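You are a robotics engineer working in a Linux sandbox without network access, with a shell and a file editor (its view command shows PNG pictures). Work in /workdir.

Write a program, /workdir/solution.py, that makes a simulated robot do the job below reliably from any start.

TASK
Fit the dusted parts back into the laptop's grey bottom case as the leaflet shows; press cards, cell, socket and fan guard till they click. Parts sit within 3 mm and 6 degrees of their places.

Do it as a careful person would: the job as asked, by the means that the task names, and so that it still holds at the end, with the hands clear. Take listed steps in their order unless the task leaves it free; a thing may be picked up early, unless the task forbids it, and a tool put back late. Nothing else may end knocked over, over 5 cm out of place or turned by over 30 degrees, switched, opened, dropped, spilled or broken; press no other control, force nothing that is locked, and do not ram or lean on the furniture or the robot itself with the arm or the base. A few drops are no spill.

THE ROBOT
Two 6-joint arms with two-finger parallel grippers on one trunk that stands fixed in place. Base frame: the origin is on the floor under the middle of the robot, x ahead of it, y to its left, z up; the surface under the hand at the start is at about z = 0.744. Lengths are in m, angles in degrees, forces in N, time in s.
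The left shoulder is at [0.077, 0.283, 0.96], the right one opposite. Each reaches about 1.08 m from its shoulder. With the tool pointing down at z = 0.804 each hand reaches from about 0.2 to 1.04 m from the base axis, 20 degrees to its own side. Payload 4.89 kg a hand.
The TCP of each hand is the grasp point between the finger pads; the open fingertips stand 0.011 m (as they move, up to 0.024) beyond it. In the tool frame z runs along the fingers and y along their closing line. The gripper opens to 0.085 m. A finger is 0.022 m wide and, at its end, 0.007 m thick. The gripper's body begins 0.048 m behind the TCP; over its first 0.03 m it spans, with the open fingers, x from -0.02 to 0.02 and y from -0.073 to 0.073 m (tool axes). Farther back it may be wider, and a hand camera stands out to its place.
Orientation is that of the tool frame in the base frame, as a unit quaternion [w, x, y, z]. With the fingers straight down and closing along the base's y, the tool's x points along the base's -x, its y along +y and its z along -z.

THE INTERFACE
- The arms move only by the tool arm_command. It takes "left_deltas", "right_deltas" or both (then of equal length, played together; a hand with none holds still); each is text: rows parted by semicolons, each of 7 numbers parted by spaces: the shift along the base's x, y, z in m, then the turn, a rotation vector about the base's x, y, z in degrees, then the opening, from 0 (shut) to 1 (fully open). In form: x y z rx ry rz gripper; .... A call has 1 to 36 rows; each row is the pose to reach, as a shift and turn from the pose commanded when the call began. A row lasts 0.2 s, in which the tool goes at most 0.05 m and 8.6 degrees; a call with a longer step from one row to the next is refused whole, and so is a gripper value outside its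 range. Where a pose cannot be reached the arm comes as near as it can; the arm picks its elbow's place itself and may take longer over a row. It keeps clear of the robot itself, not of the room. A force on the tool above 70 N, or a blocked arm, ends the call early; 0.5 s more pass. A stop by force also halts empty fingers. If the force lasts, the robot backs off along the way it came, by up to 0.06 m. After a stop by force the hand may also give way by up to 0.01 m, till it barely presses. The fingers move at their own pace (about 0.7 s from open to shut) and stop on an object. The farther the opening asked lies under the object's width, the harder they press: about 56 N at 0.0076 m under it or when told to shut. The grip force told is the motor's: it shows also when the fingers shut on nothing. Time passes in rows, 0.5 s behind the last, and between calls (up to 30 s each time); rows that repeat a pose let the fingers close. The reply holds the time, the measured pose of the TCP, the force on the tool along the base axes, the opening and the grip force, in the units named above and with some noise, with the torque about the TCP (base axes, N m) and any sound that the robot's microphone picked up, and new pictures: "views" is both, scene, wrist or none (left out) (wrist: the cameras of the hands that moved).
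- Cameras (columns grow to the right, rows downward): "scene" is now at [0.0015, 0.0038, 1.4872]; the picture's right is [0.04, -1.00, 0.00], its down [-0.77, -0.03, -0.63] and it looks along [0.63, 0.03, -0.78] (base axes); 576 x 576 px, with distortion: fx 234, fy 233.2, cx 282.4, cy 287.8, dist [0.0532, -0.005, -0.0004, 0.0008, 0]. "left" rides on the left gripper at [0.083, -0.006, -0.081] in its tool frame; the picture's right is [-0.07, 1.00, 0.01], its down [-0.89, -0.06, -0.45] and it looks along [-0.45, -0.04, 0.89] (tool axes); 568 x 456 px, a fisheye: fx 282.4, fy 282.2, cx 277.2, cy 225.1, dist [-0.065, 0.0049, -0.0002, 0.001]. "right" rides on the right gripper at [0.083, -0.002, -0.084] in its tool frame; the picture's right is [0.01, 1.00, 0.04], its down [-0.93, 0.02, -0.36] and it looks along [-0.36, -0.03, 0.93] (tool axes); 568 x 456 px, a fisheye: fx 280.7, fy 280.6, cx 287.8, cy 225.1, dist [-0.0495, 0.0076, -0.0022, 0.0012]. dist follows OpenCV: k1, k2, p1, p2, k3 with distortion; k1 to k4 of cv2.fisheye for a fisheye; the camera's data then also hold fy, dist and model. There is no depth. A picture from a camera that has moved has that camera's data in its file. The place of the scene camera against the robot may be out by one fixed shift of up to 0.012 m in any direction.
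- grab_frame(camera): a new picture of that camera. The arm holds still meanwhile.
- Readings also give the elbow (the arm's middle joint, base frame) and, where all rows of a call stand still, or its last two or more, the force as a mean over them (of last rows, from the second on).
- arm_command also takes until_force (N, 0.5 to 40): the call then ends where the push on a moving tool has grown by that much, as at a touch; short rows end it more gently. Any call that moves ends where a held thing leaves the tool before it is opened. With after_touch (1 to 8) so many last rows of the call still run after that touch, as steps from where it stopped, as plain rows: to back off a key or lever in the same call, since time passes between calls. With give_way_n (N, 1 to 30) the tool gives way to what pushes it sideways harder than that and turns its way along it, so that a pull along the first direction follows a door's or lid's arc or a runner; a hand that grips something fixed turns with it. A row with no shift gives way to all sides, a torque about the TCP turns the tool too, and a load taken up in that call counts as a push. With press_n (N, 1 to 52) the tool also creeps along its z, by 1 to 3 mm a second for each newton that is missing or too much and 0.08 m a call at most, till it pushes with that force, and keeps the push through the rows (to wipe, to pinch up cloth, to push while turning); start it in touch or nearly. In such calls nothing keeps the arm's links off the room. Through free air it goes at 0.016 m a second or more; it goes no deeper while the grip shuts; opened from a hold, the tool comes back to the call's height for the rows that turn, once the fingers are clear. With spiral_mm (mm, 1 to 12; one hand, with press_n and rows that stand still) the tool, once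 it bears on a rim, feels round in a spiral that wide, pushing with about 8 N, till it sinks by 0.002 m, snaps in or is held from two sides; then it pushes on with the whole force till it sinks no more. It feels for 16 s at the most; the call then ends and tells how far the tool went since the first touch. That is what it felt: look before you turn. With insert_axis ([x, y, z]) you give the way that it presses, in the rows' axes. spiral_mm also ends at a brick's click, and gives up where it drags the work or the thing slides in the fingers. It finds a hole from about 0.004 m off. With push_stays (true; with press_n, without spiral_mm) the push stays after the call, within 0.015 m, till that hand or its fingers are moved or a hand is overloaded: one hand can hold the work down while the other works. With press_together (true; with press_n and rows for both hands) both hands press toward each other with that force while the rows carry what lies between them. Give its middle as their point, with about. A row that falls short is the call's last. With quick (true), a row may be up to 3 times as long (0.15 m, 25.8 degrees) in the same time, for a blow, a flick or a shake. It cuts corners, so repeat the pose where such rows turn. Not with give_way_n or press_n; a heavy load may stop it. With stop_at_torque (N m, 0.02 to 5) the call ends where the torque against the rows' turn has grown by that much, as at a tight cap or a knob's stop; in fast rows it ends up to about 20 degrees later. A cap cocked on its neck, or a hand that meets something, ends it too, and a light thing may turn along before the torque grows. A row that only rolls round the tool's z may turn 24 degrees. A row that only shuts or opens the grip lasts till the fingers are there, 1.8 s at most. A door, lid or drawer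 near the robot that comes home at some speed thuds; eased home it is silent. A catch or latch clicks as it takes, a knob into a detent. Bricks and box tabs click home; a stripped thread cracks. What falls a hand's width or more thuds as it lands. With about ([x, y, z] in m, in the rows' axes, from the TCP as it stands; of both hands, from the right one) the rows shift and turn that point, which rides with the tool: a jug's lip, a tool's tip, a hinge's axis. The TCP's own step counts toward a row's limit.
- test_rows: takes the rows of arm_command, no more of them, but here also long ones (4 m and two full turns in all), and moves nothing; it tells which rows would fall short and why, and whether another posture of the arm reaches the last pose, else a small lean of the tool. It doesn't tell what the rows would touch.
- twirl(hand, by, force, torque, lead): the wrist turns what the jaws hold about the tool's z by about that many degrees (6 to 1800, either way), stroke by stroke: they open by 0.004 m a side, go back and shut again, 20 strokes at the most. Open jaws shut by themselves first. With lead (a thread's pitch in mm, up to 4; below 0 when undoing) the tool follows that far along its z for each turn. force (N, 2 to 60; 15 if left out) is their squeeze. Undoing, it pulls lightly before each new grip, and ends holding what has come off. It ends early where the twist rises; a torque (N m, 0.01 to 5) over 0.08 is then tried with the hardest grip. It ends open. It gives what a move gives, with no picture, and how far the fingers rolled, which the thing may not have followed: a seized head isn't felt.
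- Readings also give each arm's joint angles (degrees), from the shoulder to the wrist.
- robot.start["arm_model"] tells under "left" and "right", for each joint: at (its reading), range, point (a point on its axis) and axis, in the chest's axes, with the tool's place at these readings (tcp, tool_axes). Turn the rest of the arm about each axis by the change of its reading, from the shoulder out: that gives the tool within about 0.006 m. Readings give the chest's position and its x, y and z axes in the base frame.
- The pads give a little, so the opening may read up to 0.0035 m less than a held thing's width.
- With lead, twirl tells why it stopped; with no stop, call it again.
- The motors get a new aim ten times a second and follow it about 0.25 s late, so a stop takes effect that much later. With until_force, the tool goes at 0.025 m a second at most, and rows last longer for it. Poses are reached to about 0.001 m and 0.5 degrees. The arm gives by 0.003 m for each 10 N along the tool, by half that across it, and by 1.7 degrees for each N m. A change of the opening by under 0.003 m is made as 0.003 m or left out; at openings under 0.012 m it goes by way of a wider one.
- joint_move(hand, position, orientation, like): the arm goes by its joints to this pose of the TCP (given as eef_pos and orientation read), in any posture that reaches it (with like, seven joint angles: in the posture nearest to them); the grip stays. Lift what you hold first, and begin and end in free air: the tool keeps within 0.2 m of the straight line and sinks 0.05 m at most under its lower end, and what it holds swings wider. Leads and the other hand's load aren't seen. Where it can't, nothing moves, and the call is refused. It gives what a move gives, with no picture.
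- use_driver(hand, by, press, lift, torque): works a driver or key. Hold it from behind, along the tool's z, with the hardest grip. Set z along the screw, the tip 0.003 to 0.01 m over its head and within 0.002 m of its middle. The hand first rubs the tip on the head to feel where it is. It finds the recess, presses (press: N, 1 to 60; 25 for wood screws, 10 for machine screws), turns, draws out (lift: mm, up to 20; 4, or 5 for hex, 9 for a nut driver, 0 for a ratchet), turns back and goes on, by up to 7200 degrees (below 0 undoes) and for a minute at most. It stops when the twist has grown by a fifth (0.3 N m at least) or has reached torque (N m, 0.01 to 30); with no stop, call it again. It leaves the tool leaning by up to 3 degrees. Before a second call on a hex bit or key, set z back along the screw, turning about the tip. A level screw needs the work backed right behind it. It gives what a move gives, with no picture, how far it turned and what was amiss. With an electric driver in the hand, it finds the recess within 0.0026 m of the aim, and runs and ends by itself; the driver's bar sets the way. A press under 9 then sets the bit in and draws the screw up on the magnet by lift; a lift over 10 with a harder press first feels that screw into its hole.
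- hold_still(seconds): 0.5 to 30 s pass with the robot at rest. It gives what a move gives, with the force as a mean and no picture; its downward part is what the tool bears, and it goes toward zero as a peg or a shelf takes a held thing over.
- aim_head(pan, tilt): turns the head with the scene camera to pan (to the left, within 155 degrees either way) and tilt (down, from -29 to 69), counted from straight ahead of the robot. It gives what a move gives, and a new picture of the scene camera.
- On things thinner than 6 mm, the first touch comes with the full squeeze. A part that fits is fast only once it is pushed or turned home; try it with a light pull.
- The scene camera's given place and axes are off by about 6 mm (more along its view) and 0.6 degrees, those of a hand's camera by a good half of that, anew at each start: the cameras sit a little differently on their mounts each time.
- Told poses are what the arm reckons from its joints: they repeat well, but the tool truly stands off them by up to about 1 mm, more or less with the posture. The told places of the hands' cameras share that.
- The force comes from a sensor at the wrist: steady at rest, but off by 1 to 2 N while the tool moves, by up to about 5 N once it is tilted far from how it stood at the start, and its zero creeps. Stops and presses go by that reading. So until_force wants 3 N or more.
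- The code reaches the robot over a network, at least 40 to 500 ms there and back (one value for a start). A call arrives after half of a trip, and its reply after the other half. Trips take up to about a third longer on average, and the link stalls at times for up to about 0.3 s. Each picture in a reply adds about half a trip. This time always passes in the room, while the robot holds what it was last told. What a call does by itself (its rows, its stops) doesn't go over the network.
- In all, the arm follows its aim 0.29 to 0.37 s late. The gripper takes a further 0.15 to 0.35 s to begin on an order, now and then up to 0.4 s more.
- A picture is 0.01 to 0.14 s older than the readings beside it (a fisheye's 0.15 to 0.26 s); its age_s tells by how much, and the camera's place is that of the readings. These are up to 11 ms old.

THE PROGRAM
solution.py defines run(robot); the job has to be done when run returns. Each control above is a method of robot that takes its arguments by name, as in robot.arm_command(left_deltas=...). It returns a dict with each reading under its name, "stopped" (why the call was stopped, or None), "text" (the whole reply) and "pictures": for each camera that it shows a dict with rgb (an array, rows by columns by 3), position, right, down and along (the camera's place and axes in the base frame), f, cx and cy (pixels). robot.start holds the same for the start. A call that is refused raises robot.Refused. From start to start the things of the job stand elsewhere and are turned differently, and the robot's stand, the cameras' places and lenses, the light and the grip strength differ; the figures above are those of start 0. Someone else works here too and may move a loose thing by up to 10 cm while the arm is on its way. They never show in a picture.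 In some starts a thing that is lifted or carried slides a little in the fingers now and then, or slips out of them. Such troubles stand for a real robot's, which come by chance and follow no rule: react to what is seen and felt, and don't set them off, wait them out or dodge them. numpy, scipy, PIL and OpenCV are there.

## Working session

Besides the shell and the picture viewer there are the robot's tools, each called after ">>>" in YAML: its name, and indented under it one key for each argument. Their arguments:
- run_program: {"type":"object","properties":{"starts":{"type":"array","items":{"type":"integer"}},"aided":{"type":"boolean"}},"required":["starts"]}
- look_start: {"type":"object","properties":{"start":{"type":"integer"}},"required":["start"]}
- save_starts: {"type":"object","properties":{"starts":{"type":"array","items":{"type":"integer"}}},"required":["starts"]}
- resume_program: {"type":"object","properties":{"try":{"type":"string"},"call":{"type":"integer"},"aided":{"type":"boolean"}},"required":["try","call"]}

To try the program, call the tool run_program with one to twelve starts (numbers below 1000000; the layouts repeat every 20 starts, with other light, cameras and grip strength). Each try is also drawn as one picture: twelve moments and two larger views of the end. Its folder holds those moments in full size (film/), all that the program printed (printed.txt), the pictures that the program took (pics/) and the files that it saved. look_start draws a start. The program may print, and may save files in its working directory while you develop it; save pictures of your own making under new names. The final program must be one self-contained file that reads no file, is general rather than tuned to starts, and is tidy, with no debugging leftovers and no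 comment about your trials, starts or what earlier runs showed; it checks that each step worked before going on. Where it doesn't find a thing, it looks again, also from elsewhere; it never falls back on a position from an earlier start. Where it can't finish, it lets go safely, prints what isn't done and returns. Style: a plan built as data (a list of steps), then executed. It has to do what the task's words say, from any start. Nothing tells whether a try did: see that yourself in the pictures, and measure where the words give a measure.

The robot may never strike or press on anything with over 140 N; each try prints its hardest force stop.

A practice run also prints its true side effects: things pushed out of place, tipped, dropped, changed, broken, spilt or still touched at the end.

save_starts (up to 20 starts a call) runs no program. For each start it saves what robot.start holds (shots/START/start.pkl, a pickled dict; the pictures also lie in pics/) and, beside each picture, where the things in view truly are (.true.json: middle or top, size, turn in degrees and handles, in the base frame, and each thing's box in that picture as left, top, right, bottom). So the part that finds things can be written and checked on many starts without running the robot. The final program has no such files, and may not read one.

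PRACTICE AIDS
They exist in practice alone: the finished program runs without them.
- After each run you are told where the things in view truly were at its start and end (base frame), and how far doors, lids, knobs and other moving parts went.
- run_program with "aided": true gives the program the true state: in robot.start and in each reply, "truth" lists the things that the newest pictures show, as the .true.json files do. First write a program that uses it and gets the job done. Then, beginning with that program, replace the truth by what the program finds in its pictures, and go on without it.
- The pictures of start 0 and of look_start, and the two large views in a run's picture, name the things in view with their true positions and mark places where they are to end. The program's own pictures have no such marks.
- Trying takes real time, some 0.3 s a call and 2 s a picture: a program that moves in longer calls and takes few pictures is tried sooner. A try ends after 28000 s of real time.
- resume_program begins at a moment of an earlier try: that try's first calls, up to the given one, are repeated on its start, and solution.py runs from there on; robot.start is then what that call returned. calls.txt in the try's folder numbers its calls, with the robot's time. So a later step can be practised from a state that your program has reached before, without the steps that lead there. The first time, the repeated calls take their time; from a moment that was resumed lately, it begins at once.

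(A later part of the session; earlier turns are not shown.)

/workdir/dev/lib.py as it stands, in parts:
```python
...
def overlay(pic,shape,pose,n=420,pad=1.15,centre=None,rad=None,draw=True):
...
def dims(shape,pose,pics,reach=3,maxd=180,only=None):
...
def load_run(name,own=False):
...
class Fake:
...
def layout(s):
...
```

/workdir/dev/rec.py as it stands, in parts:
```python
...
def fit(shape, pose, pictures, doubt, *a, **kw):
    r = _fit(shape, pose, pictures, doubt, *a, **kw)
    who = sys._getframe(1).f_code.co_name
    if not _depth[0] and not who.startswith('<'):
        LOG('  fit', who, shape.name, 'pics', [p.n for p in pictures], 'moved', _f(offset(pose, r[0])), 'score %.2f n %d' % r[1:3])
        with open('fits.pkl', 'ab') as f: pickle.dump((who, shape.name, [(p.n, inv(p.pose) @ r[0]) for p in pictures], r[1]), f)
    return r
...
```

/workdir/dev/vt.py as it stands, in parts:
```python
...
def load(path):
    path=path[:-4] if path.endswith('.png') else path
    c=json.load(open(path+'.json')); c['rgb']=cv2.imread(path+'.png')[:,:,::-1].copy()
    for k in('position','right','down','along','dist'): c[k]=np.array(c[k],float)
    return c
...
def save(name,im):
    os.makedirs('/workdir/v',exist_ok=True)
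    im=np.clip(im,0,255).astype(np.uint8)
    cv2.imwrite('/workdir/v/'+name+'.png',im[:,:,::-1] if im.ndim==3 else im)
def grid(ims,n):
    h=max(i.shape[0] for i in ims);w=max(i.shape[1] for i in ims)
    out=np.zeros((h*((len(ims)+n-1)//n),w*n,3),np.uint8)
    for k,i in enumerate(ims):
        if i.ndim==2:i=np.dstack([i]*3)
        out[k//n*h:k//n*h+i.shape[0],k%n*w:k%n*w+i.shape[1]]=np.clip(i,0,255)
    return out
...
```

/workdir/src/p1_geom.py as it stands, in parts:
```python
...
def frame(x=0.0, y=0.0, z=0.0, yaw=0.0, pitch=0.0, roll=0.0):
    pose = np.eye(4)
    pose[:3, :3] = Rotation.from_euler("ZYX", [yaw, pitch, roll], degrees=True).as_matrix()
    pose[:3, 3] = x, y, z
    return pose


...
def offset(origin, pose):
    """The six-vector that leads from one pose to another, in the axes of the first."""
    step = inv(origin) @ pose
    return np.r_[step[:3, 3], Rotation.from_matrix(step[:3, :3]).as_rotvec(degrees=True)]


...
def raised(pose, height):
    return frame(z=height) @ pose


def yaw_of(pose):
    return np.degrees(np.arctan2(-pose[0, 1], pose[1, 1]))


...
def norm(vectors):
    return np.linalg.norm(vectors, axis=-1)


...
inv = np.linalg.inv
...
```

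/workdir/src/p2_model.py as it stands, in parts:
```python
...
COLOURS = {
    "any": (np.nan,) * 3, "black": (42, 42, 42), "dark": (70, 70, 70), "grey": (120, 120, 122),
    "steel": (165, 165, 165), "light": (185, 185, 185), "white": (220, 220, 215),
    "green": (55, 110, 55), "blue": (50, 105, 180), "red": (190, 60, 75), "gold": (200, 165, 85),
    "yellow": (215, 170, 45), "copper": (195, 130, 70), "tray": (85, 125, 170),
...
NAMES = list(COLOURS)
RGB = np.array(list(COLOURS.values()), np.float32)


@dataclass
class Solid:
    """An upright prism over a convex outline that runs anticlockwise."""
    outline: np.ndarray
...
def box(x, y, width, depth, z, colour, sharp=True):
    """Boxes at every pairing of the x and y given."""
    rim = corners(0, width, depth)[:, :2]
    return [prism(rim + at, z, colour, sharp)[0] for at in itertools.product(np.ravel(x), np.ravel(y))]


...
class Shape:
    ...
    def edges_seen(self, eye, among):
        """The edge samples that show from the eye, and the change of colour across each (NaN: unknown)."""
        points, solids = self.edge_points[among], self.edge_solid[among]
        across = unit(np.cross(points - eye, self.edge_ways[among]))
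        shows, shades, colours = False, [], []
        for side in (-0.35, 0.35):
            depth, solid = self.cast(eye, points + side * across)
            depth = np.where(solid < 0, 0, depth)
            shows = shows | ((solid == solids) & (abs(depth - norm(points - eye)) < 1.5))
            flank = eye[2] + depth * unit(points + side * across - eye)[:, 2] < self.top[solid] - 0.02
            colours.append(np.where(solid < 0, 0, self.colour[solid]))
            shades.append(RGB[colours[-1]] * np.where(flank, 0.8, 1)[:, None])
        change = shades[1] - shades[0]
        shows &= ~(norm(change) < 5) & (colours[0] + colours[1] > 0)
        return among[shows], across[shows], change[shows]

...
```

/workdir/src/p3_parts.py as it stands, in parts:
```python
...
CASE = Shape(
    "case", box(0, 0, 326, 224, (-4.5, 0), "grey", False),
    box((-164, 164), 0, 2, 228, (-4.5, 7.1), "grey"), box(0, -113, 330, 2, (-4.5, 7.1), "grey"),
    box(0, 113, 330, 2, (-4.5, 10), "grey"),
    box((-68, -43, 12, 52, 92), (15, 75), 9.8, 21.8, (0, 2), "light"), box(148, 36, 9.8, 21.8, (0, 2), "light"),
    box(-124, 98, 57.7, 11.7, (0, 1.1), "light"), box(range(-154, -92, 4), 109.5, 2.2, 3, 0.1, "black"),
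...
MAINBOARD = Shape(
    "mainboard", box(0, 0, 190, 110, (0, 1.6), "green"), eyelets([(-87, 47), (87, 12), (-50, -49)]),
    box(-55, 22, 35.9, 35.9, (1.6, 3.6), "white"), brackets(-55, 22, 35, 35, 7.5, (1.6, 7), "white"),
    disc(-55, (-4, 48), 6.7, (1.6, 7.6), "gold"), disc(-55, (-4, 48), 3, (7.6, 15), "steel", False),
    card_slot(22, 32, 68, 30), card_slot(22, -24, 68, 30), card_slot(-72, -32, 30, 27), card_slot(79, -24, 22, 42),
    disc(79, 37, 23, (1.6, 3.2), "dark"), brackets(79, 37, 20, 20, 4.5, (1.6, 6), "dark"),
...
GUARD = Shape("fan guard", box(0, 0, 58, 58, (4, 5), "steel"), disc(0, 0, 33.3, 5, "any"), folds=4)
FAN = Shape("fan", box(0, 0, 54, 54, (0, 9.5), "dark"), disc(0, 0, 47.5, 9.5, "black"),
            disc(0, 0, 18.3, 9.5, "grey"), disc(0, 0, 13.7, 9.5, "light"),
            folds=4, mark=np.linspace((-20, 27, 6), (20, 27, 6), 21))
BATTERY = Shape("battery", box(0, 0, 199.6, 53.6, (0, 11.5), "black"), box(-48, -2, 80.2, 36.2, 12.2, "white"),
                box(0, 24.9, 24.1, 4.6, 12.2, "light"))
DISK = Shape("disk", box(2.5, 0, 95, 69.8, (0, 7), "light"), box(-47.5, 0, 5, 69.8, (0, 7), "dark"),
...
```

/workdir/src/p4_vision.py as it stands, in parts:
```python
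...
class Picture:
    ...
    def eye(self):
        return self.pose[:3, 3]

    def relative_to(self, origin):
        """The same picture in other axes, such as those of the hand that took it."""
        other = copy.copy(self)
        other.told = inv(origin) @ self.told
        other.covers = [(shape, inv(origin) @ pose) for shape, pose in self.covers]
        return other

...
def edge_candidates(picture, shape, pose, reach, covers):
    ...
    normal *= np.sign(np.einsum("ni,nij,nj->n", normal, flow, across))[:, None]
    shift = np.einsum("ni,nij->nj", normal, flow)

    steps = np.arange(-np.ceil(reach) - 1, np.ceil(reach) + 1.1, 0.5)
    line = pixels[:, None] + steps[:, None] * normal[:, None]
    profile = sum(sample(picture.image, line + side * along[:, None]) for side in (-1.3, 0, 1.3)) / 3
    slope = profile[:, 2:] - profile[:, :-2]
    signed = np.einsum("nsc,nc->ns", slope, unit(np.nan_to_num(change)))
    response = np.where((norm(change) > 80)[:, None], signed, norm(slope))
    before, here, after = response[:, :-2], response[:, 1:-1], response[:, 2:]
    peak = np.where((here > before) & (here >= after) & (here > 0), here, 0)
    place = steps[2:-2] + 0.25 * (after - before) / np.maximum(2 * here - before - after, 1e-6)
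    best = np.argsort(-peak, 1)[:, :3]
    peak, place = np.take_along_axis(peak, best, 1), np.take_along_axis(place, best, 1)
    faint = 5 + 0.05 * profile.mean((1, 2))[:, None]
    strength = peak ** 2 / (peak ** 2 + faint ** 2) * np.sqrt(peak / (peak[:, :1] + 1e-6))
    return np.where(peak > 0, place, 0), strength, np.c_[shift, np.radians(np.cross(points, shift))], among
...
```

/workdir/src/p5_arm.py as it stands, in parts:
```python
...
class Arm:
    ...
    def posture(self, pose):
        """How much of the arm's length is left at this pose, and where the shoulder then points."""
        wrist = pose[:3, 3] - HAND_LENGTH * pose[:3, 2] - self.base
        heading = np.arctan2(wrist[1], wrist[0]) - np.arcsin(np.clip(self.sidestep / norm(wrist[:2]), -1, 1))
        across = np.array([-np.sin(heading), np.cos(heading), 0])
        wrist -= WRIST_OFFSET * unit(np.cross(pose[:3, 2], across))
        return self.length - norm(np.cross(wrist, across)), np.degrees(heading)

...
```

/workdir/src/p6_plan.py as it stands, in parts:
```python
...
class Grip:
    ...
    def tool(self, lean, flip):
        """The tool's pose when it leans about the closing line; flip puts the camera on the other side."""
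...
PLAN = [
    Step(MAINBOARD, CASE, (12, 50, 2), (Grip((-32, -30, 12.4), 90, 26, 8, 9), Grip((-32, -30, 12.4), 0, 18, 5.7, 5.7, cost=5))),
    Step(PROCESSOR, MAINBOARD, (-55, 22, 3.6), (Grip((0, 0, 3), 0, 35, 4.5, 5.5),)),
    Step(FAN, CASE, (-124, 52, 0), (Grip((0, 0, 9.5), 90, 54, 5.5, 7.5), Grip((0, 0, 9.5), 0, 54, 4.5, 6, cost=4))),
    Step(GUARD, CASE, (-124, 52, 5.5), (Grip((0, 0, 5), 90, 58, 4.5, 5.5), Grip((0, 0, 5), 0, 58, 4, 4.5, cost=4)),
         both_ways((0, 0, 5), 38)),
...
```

View /workdir/v/a.png

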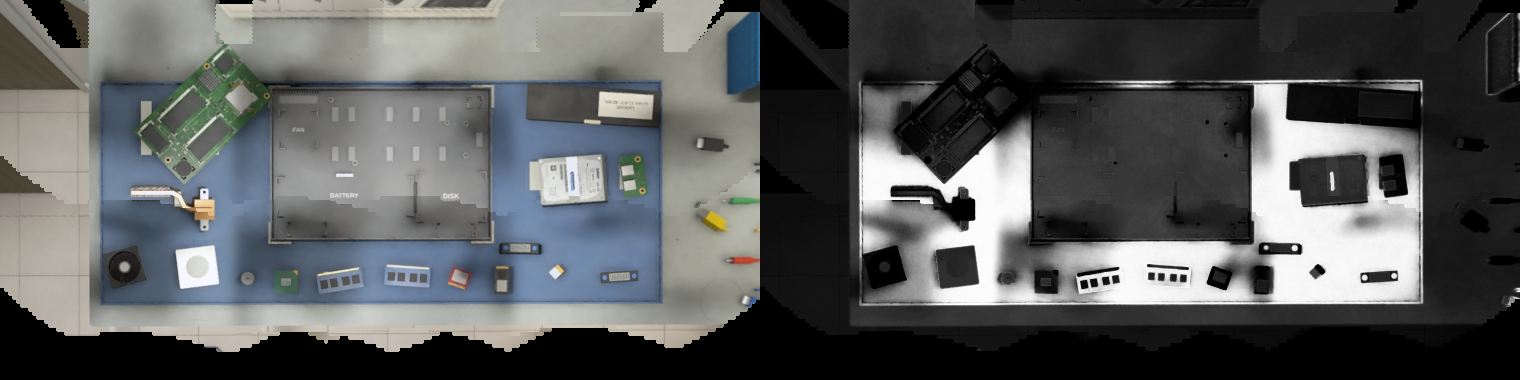

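```bash
cd /workdir/runs/016_start4; stat -c '%y %n' state_0.pkl state_7.pkl state_15.pkl film.png | cut -c12-19,36-; cd ../../dev; cat > t6.py <<'E'
from lib import *
for s,k in ((5,0),(5,4),(6,13),(6,4),(19,4),(6,5),(6,0)):
    rb=Fake(s);arms=[Arm(rb,k) for k in('left','right')];case,things=layout(s);st=PLAN[k]
    seat=case@(frame(*PLAN[0].seat) if st.host is MAINBOARD else np.eye(4))@frame(*st.seat)
    pose=[p for sh,p,t in things if sh is st.part][0];rel=inv(case)@pose
    print(s,st.part.name,'case',case[:2,3],round(yaw_of(case)),'rel',rel[:2,3],round(yaw_of(rel)))
    for g in st.grips:
      for slide in ((0,-70,70) if st.part is BATTERY else (0,)):
        for A in arms:
            r=[(int(A.posture(raised(pose@frame(slide)@g.tool(l,0),25))[0]),int(A.posture(raised(seat@frame(slide)@g.tool(l,0),25))[0])) for l in (-40,-25,-12,0,12,25,40)]
            if max(min(x) for x in r)>-60: print('  ',g.across,slide,A.side[0],r)
E
python t6.py
```

```text
12:06:34 state_0.pkl
12:16:37 state_7.pkl
12:25:26 state_15.pkl
00:00:00 film.png
5 mainboard case [881.45 -56.02] -86 rel [-250.57   90.39] -138
   90 0 l [(88, -140), (49, -100), (4, -65), (-43, -34), (-94, -4), (-148, 22), (-209, 47)]
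   0 0 l [(-152, 88), (-109, 52), (-75, 12), (-44, -34), (-15, -85), (7, -137), (27, -200)]
5 heat pipe case [881.45 -56.02] -86 rel [-291.4   -71.25] 163
   90 0 l [(141, -162), (155, -124), (163, -95), (167, -66), (168, -39), (165, -16), (159, 5)]
6 battery case [859.49 -24.94] -83 rel [287.84  86.05] 175
   90 0 r [(-29, 114), (-17, 97), (-8, 78), (-2, 56), (1, 32), (2, 6), (0, -26)]
   90 -70 r [(-13, 94), (-5, 73), (0, 50), (1, 25), (0, -2), (-2, -32), (-10, -68)]
   90 70 r [(-51, 127), (-34, 115), (-22, 100), (-11, 83), (-3, 62), (1, 40), (3, 11)]
6 heat pipe case [859.49 -24.94] -83 rel [-249.39  -59.25] -2
   90 0 l [(82, -129), (116, -89), (143, -58), (167, -28), (189, 0), (207, 23), (223, 46)]
   90 0 r [(79, -3), (53, -17), (27, -33), (-3, -51), (-36, -72), (-70, -94), (-113, -123)]
19 heat pipe case [801.6  -86.56] -97 rel [-289.98  -56.49] 170
   90 0 l [(138, -102), (154, -70), (164, -46), (170, -23), (173, -1), (173, 16), (169, 33)]
   90 0 r [(-234, 100), (-173, 76), (-122, 52), (-73, 24), (-26, -5), (15, -36), (53, -75)]
6 memory card case [859.49 -24.94] -83 rel [ -63.79 -169.28] -168
   0 0 l [(55, 33), (106, 1), (147, -36), (183, -78), (215, -124), (242, -175), (263, -236)]
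   0 0 r [(-18, 97), (49, 57), (107, 13), (161, -36), (211, -89), (256, -147), (295, -215)]
   90 0 l [(302, -189), (264, -146), (224, -110), (182, -79), (138, -49), (89, -21), (31, 5)]
   90 0 r [(98, -1), (125, -11), (144, -23), (160, -36), (174, -52), (185, -71), (193, -96)]
6 mainboard case [859.49 -24.94] -83 rel [-256.93 -141.93] 0
   90 0 l [(215, -108), (249, -66), (277, -30), (302, 2), (323, 33), (341, 61), (355, 87)]
   90 0 r [(132, 53), (101, 39), (67, 23), (31, 4), (-7, -16), (-49, -39), (-98, -68)]
   0 0 l [(439, 121), (399, 87), (354, 48), (301, 2), (245, -47), (188, -99), (122, -161)]
   0 0 r [(138, 141), (108, 101), (72, 56), (31, 4), (-15, -51), (-62, -108), (-120, -176)]
```

```bash
cd /workdir/dev; cat >> lib.py <<'E'
def load_fits(name):
    F=[]
    with open(glob.glob('/workdir/runs/%s*'%name)[0]+'/fits.pkl','rb') as f:
        while True:
            try:F.append(pickle.load(f))
            except Exception:return F
SHAPES={s.name:s for s in list(globals().values()) if isinstance(s,Shape)}
E
cat > t10.py <<'E'
from lib import *
P=load_run('016');F=load_fits('016');M=frame(12,50,2)
pairs=[([P[k] for k,_ in v],P[v[0][0]].pose@v[0][1]@(np.eye(4) if name=='mainboard' else M)) for who,name,v,sc in F if who=='seat']
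held={v[0][0] for who,name,v,sc in F if who=='aim'}
pairs=[(Q,T) for Q,T in pairs if Q[0].n not in held and Q[0].n<108]
pairs=[(Q,fit(MAINBOARD,T,Q,(2,2,1,.05,.05,1),5)[0]@inv(M)) for Q,T in pairs]
def cov(c): return [(MAINBOARD,c@M),(FAN,c@frame(-124,52)),(GUARD,c@frame(-124,52,6))]
for dz in(1,.02):
    R=np.array([offset(c,fit(CASE,c,Q,(2,2,dz,.02,.02,1),5,cov(c))[0])[[0,1,2,5]] for Q,c in pairs]);print(dz,len(R),R.mean(0),R.std(0))
rel=[]
for Q,c in pairs:
    for q in Q:
        r=q.relative_to(c);r.covers+=cov(np.eye(4));rel.append(r)
dims(CASE,np.eye(4),rel,4,230,only=[1,2,3,4,15,16]+list(range(33,46)))
E
python t10.py
```

```text
1 15 [ 0.47 -0.64 -0.55  0.01] [1.   0.43 0.28 0.15]
0.02 15 [ 0.39 -0.63 -0.    0.02] [0.98 0.44 0.   0.13]
   1 grey   box  c -163.90   -0.00  size   1.43 228.00  z -4.50  5.77 | d [ 0.1  -0.   -0.57  0.    0.   -1.33] n 770 ag 0.38/0.00
   2 grey   box  c  163.55   -0.00  size   0.08 228.00  z -4.50  6.36 | d [-0.45 -0.   -1.92  0.    0.   -0.74] n 896 ag 0.46/0.00
   3 grey   box  c   -0.57 -111.57  size 330.28   0.07  z -4.50  7.61 | d [-0.57  1.43  0.28 -1.93  0.    0.51] n 303 ag 0.86/0.00
   4 grey   box  c    0.27  112.65  size 330.60   2.20  z -4.50  7.00 | d [ 0.27 -0.35  0.6   0.2   0.   -3.  ] n 1813 ag 0.55/0.00
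  15 light  box  c  148.64   35.79  size   9.70  21.71  z  0.00  1.66 | d [ 0.64 -0.21 -0.1  -0.09  0.   -0.34] n 195 ag 0.55/0.00
  16 light  box  c -123.90   97.51  size  57.39  11.60  z  0.00  1.21 | d [ 0.1  -0.49 -0.31 -0.1   0.    0.11] n 439 ag 0.65/0.00
  39 light  disc c  127.52   11.68  size   8.93   8.69  z  0.00  1.90 | d [ 0.52 -0.32  0.03 -0.21  0.   -0.2 ] n 124 ag 0.43/0.00
  41 light  disc c  127.25   59.89  size   8.99   8.81  z  0.00  2.08 | d [ 0.25 -0.11  0.09 -0.09  0.   -0.02] n 154 ag 0.41/0.00
  43 white  box  c  -54.14  -17.73  size  26.00   4.94  z  0.00  4.34 | d [-0.14 -0.23  0.   -0.06  0.    0.34] n 191 ag 0.73/0.00
  44 black  box  c   50.99  -50.26  size   5.83  43.52  z  0.00  2.41 | d [ 0.49 -0.26  0.83  1.52  0.   -1.59] n 237 ag 0.42/0.00
```

```bash
cd /workdir/dev; cat > t10.py <<'E'
from lib import *
P=load_run('016');F=load_fits('016');M=frame(12,50,2)
T={k:P[k].pose@t@(inv(M) if name=='mainboard' else np.eye(4)) for who,name,v,sc in F if who=='seat' for k,t in v}
ims=[]
for k,c in ((122,(145,90,3)),(123,(145,-92,3)),(130,(145,-92,3)),(154,(145,-92,3)),(22,(-148,30,3)),(23,(-148,85,3)),(146,(-145,-92,3)),(147,(-145,-92,3))):
    ims.append(overlay(P[k],CASE,T[k],380,1,c,30))
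save('a',grid(ims,4))
E
python t10.py
```

```text
(no output)
```

View /workdir/v/a.png

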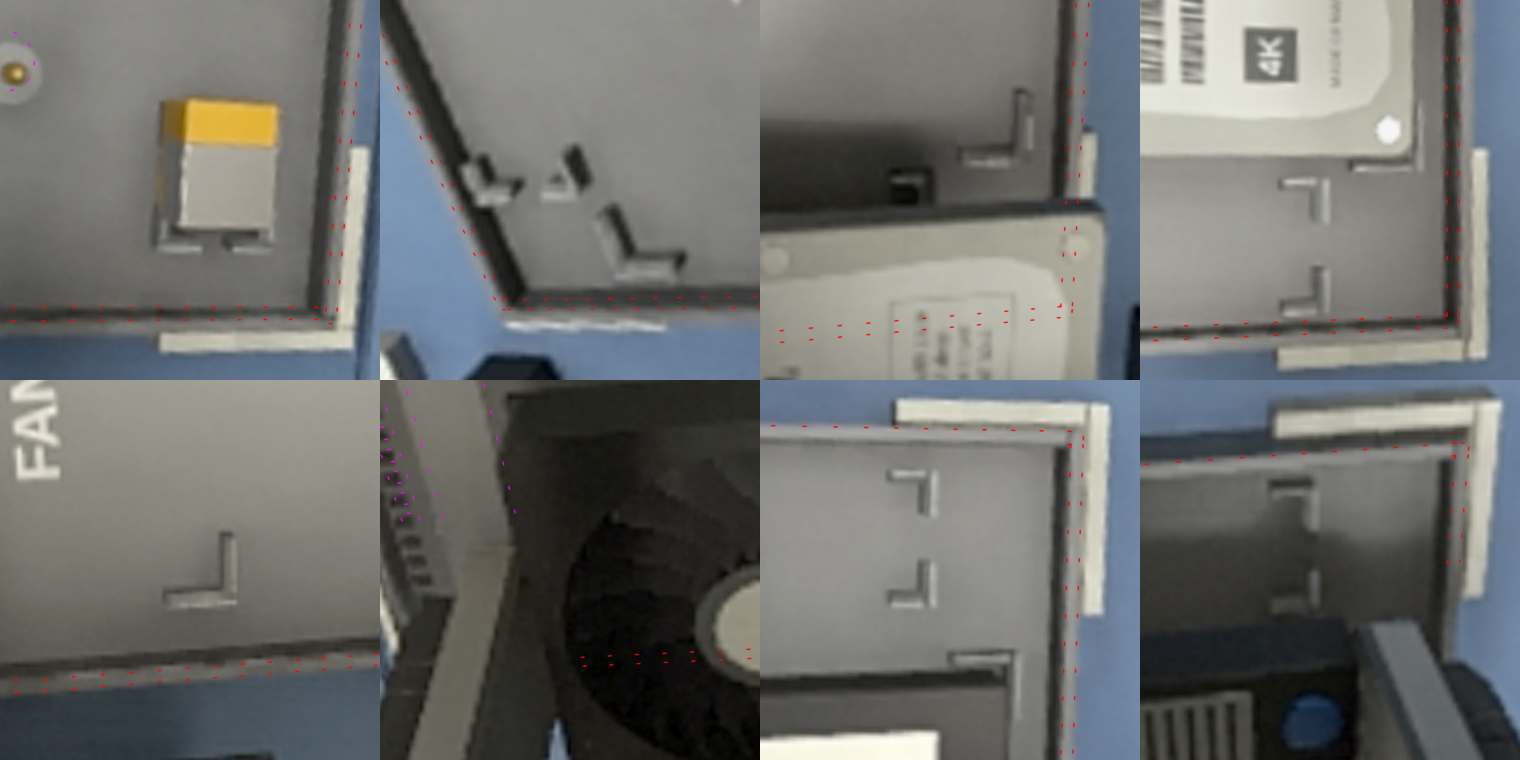

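```bash
cd /workdir/src && python - <<'E'
s=open('p2_model.py').read()
s=s.replace("shades.append(RGB[colours[-1]] * np.where(flank, 0.8, 1)[:, None])","shades.append(RGB[colours[-1]] * np.where(flank, FLANK_SHADE[colours[-1]], 1)[:, None])")
s=s.replace('''np.float32)


@dataclass
class Solid''','''np.float32)
FLANK_SHADE = np.array([0.85 if name in ("steel", "gold", "copper") else 0.5 for name in NAMES])


@dataclass
class Solid''')
s=s.replace('"black": (42, 42, 42), "dark": (70, 70, 70)','"black": (36, 36, 36), "dark": (62, 62, 62)').replace('"green": (55, 110, 55), "blue": (50, 105, 180)','"green": (58, 105, 58), "blue": (65, 110, 180)')
open('p2_model.py','w').write(s)
s=open('p3_parts.py').read()
s=s.replace('''"case", box(0, 0, 326, 224, (-4.5, 0), "grey", False),''','''"case", box(0, 0, 380, 250, -4.5, "tray", False), box(0, 0, 326, 224, (-4.5, 0), "grey"),''')
s=s.replace('box(0, 24.9, 24.1, 4.6, 12.2, "light")','box(0, 24.9, 24.1, 4.6, 12.2, "gold")')
open('p3_parts.py','w').write(s)
s=open('p4_vision.py').read()
s=s.replace("(norm(change) > 80)","(norm(change) > 55)")
open('p4_vision.py','w').write(s)
E
cd ../dev; cat > t10.py <<'E'
from lib import *
P=load_run('016');F=load_fits('016');M=frame(12,50,2)
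pairs=[([P[k] for k,_ in v],P[v[0][0]].pose@v[0][1]@(np.eye(4) if name=='mainboard' else M)) for who,name,v,sc in F if who=='seat']
held={v[0][0] for who,name,v,sc in F if who=='aim'}
pairs=[(Q,T) for Q,T in pairs if Q[0].n not in held and Q[0].n<146]
pairs=[(Q,fit(MAINBOARD,T,Q,(2,2,1,.05,.05,1),8)[0]@inv(M)) for Q,T in pairs]
def cov(c,n): return [(MAINBOARD,c@M),(FAN,c@frame(-124,52)),(GUARD,c@frame(-124,52,6))]+[(s.part,c@frame(*s.seat)) for s,k in zip(PLAN[10:],(113,124,132,140)) if n>=k]
for dz in(1,.02):
  for sh in((0,0),(2.5,-2.5)):
    R=[fit(CASE,c@frame(*sh),Q,(2,2,dz,.02,.02,1),8,cov(c,Q[0].n)) for Q,c in pairs]
    R=np.array([np.r_[offset(c,r[0])[[0,1,2,5]],r[1]] for r,(Q,c) in zip(R,pairs)]);print(dz,len(R),R.mean(0),R.std(0))
print(R[:,:2].T.round(1))
rel=[]
for Q,c in pairs:
    c=fit(CASE,c,Q,(2,2,1,.02,.02,1),8,cov(c,Q[0].n))[0]
    for q in Q:
        r=q.relative_to(c);r.covers+=cov(np.eye(4),q.n);rel.append(r)
dims(CASE,np.eye(4),rel,4,230,only=[1,2,3,4,5,16,17]+list(range(36,47)))
E
python t10.py
```

```text
1 18 [ 0.31 -0.42 -0.39  0.09  0.59] [0.45 0.39 0.22 0.15 0.04]
1 18 [ 0.34 -0.46 -0.41  0.09  0.59] [0.45 0.4  0.22 0.15 0.04]
0.02 18 [ 0.21 -0.4  -0.    0.08  0.57] [0.44 0.45 0.   0.15 0.05]
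0.02 18 [ 0.23 -0.42 -0.    0.08  0.57] [0.44 0.45 0.   0.15 0.05]
[[-0.3  0.1  0.2  0.1  0.1 -0.4 -0.4 -0.3  0.6  0.5  0.2  0.6  0.8 -0.3  1.   0.5  0.3  0.8]
 [-0.3 -0.9 -0.8 -0.8 -0.7 -0.9 -0.8  0.2 -0.5 -1.1 -0.7  0.1 -0.5 -0.6  0.  -0.1  0.4  0.2]]
   1 grey   box  c    0.06    0.10  size 324.84 223.29  z -4.50  0.68 | d [ 0.06  0.1  -1.16 -0.71  0.    0.68] n 2098 ag 0.74/0.00
   2 grey   box  c -164.03   -0.00  size   1.06 228.00  z -4.50  5.93 | d [-0.03 -0.   -0.94  0.    0.   -1.17] n 862 ag 0.42/0.00
   3 grey   box  c  164.33    0.00  size   2.33 228.00  z -4.50  6.78 | d [ 0.33  0.    0.33  0.    0.   -0.32] n 1190 ag 0.50/0.00
   4 grey   box  c   -0.16 -112.12  size 330.76   0.13  z -4.50  7.09 | d [-0.16  0.88  0.76 -1.87  0.   -0.01] n 639 ag 0.74/0.00
   5 grey   box  c   -0.04  113.38  size 330.07   2.31  z -4.50  7.51 | d [-0.04  0.38  0.07  0.31  0.   -2.49] n 1932 ag 0.42/0.00
  16 light  box  c  147.99   36.10  size   9.66  21.65  z  0.00  2.37 | d [-0.01  0.1  -0.14 -0.15  0.    0.37] n 195 ag 0.79/0.00
  17 light  box  c -124.13   98.14  size  57.48  11.62  z  0.00  1.35 | d [-0.13  0.14 -0.22 -0.08  0.    0.25] n 441 ag 0.75/0.00
  40 light  disc c  127.02   12.06  size   8.76   8.71  z  0.00  2.45 | d [ 0.02  0.06 -0.14 -0.19  0.    0.35] n 123 ag 0.63/0.00
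  42 light  disc c  126.93   60.19  size   8.78   8.78  z  0.00  2.61 | d [-0.07  0.19 -0.12 -0.12  0.    0.51] n 153 ag 0.64/0.00
  44 white  box  c  -54.14  -17.47  size  26.11   4.94  z  0.00  4.13 | d [-0.14  0.03  0.11 -0.06  0.    0.13] n 229 ag 0.84/0.00
  45 black  box  c   50.51  -49.33  size   5.16  43.51  z  0.00  3.91 | d [ 0.01  0.67  0.16  1.51  0.   -0.09] n 308 ag 0.49/0.00
```

```bash
cd /workdir/src && sed -i 's/box(0, 113, 330, 2, (-4.5, 10), "grey"),//; s/box((-164, 164), 0, 2, 228, (-4.5, 7.1), "grey"), box(0, -113, 330, 2, (-4.5, 7.1), "grey"),/box((-164, 164), 0, 2.2, 228, (-4.5, 7), "grey"), box(0, (-113, 113), 330, 2.2, (-4.5, 7), "grey"),/; s/box(0, 0, 326, 224, (-4.5, 0)/box(0, 0, 325.8, 223.8, (-4.5, 0)/' p3_parts.py && sed -i '/^    $/d' p3_parts.py; cd ../dev; sed -i 's/only=.*)$/only=[1,2,3,4,5,16,44])/' t10.py; cat >> t10.py <<'E'
ims=[]
for k,c in ((1,(0,110,3)),(3,(-30,110,3)),(12,(60,110,3)),(13,(60,110,3))):
    ims.append(overlay(rel[k],CASE,np.eye(4),380,1,c,20))
save('a',grid(ims,4))
E
python t10.py
```

```text
1 18 [ 0.28 -0.29 -0.15  0.09  0.64] [0.43 0.33 0.17 0.13 0.04]
1 18 [ 0.3  -0.31 -0.17  0.09  0.64] [0.43 0.33 0.15 0.14 0.04]
0.02 18 [ 0.25 -0.28 -0.    0.09  0.63] [0.43 0.35 0.   0.13 0.04]
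0.02 18 [ 0.27 -0.29 -0.    0.09  0.63] [0.43 0.35 0.   0.13 0.04]
[[-0.2  0.1  0.1  0.1  0.1 -0.3 -0.3 -0.3  0.7  0.6  0.2  0.7  0.8 -0.4  0.9  0.7  0.4  0.7]
 [-0.1 -0.6 -0.7 -0.6 -0.6 -0.6 -0.4  0.2 -0.5 -0.7 -0.3  0.  -0.4 -0.5  0.2 -0.   0.3  0.1]]
   1 grey   box  c    0.05    0.00  size 324.74 223.02  z -4.50  0.58 | d [ 0.05  0.   -1.06 -0.78  0.    0.58] n 2048 ag 0.79/0.00
   2 grey   box  c -164.03    0.00  size   1.18 228.00  z -4.50  5.82 | d [-0.03  0.   -1.02  0.    0.   -1.18] n 860 ag 0.41/0.00
   3 grey   box  c  164.25   -0.00  size   2.34 228.00  z -4.50  6.72 | d [ 0.25 -0.    0.14  0.    0.   -0.28] n 1197 ag 0.51/0.00
   4 grey   box  c   -1.10 -112.08  size 332.12   0.14  z -4.50  6.99 | d [-1.1   0.92  2.12 -2.06  0.   -0.01] n 638 ag 0.74/0.00
   5 grey   box  c   -0.01  113.15  size 330.20   2.23  z -4.50  7.10 | d [-0.01  0.15  0.2   0.03  0.    0.1 ] n 1905 ag 0.44/0.00
  16 light  box  c  147.93   35.99  size   9.65  21.59  z  0.00  2.34 | d [-0.07 -0.01 -0.15 -0.21  0.    0.34] n 195 ag 0.81/0.00
  44 white  box  c  -54.12  -17.50  size  26.10   4.96  z  0.00  4.07 | d [-0.12 -0.    0.1  -0.04  0.    0.07] n 229 ag 0.85/0.00
```

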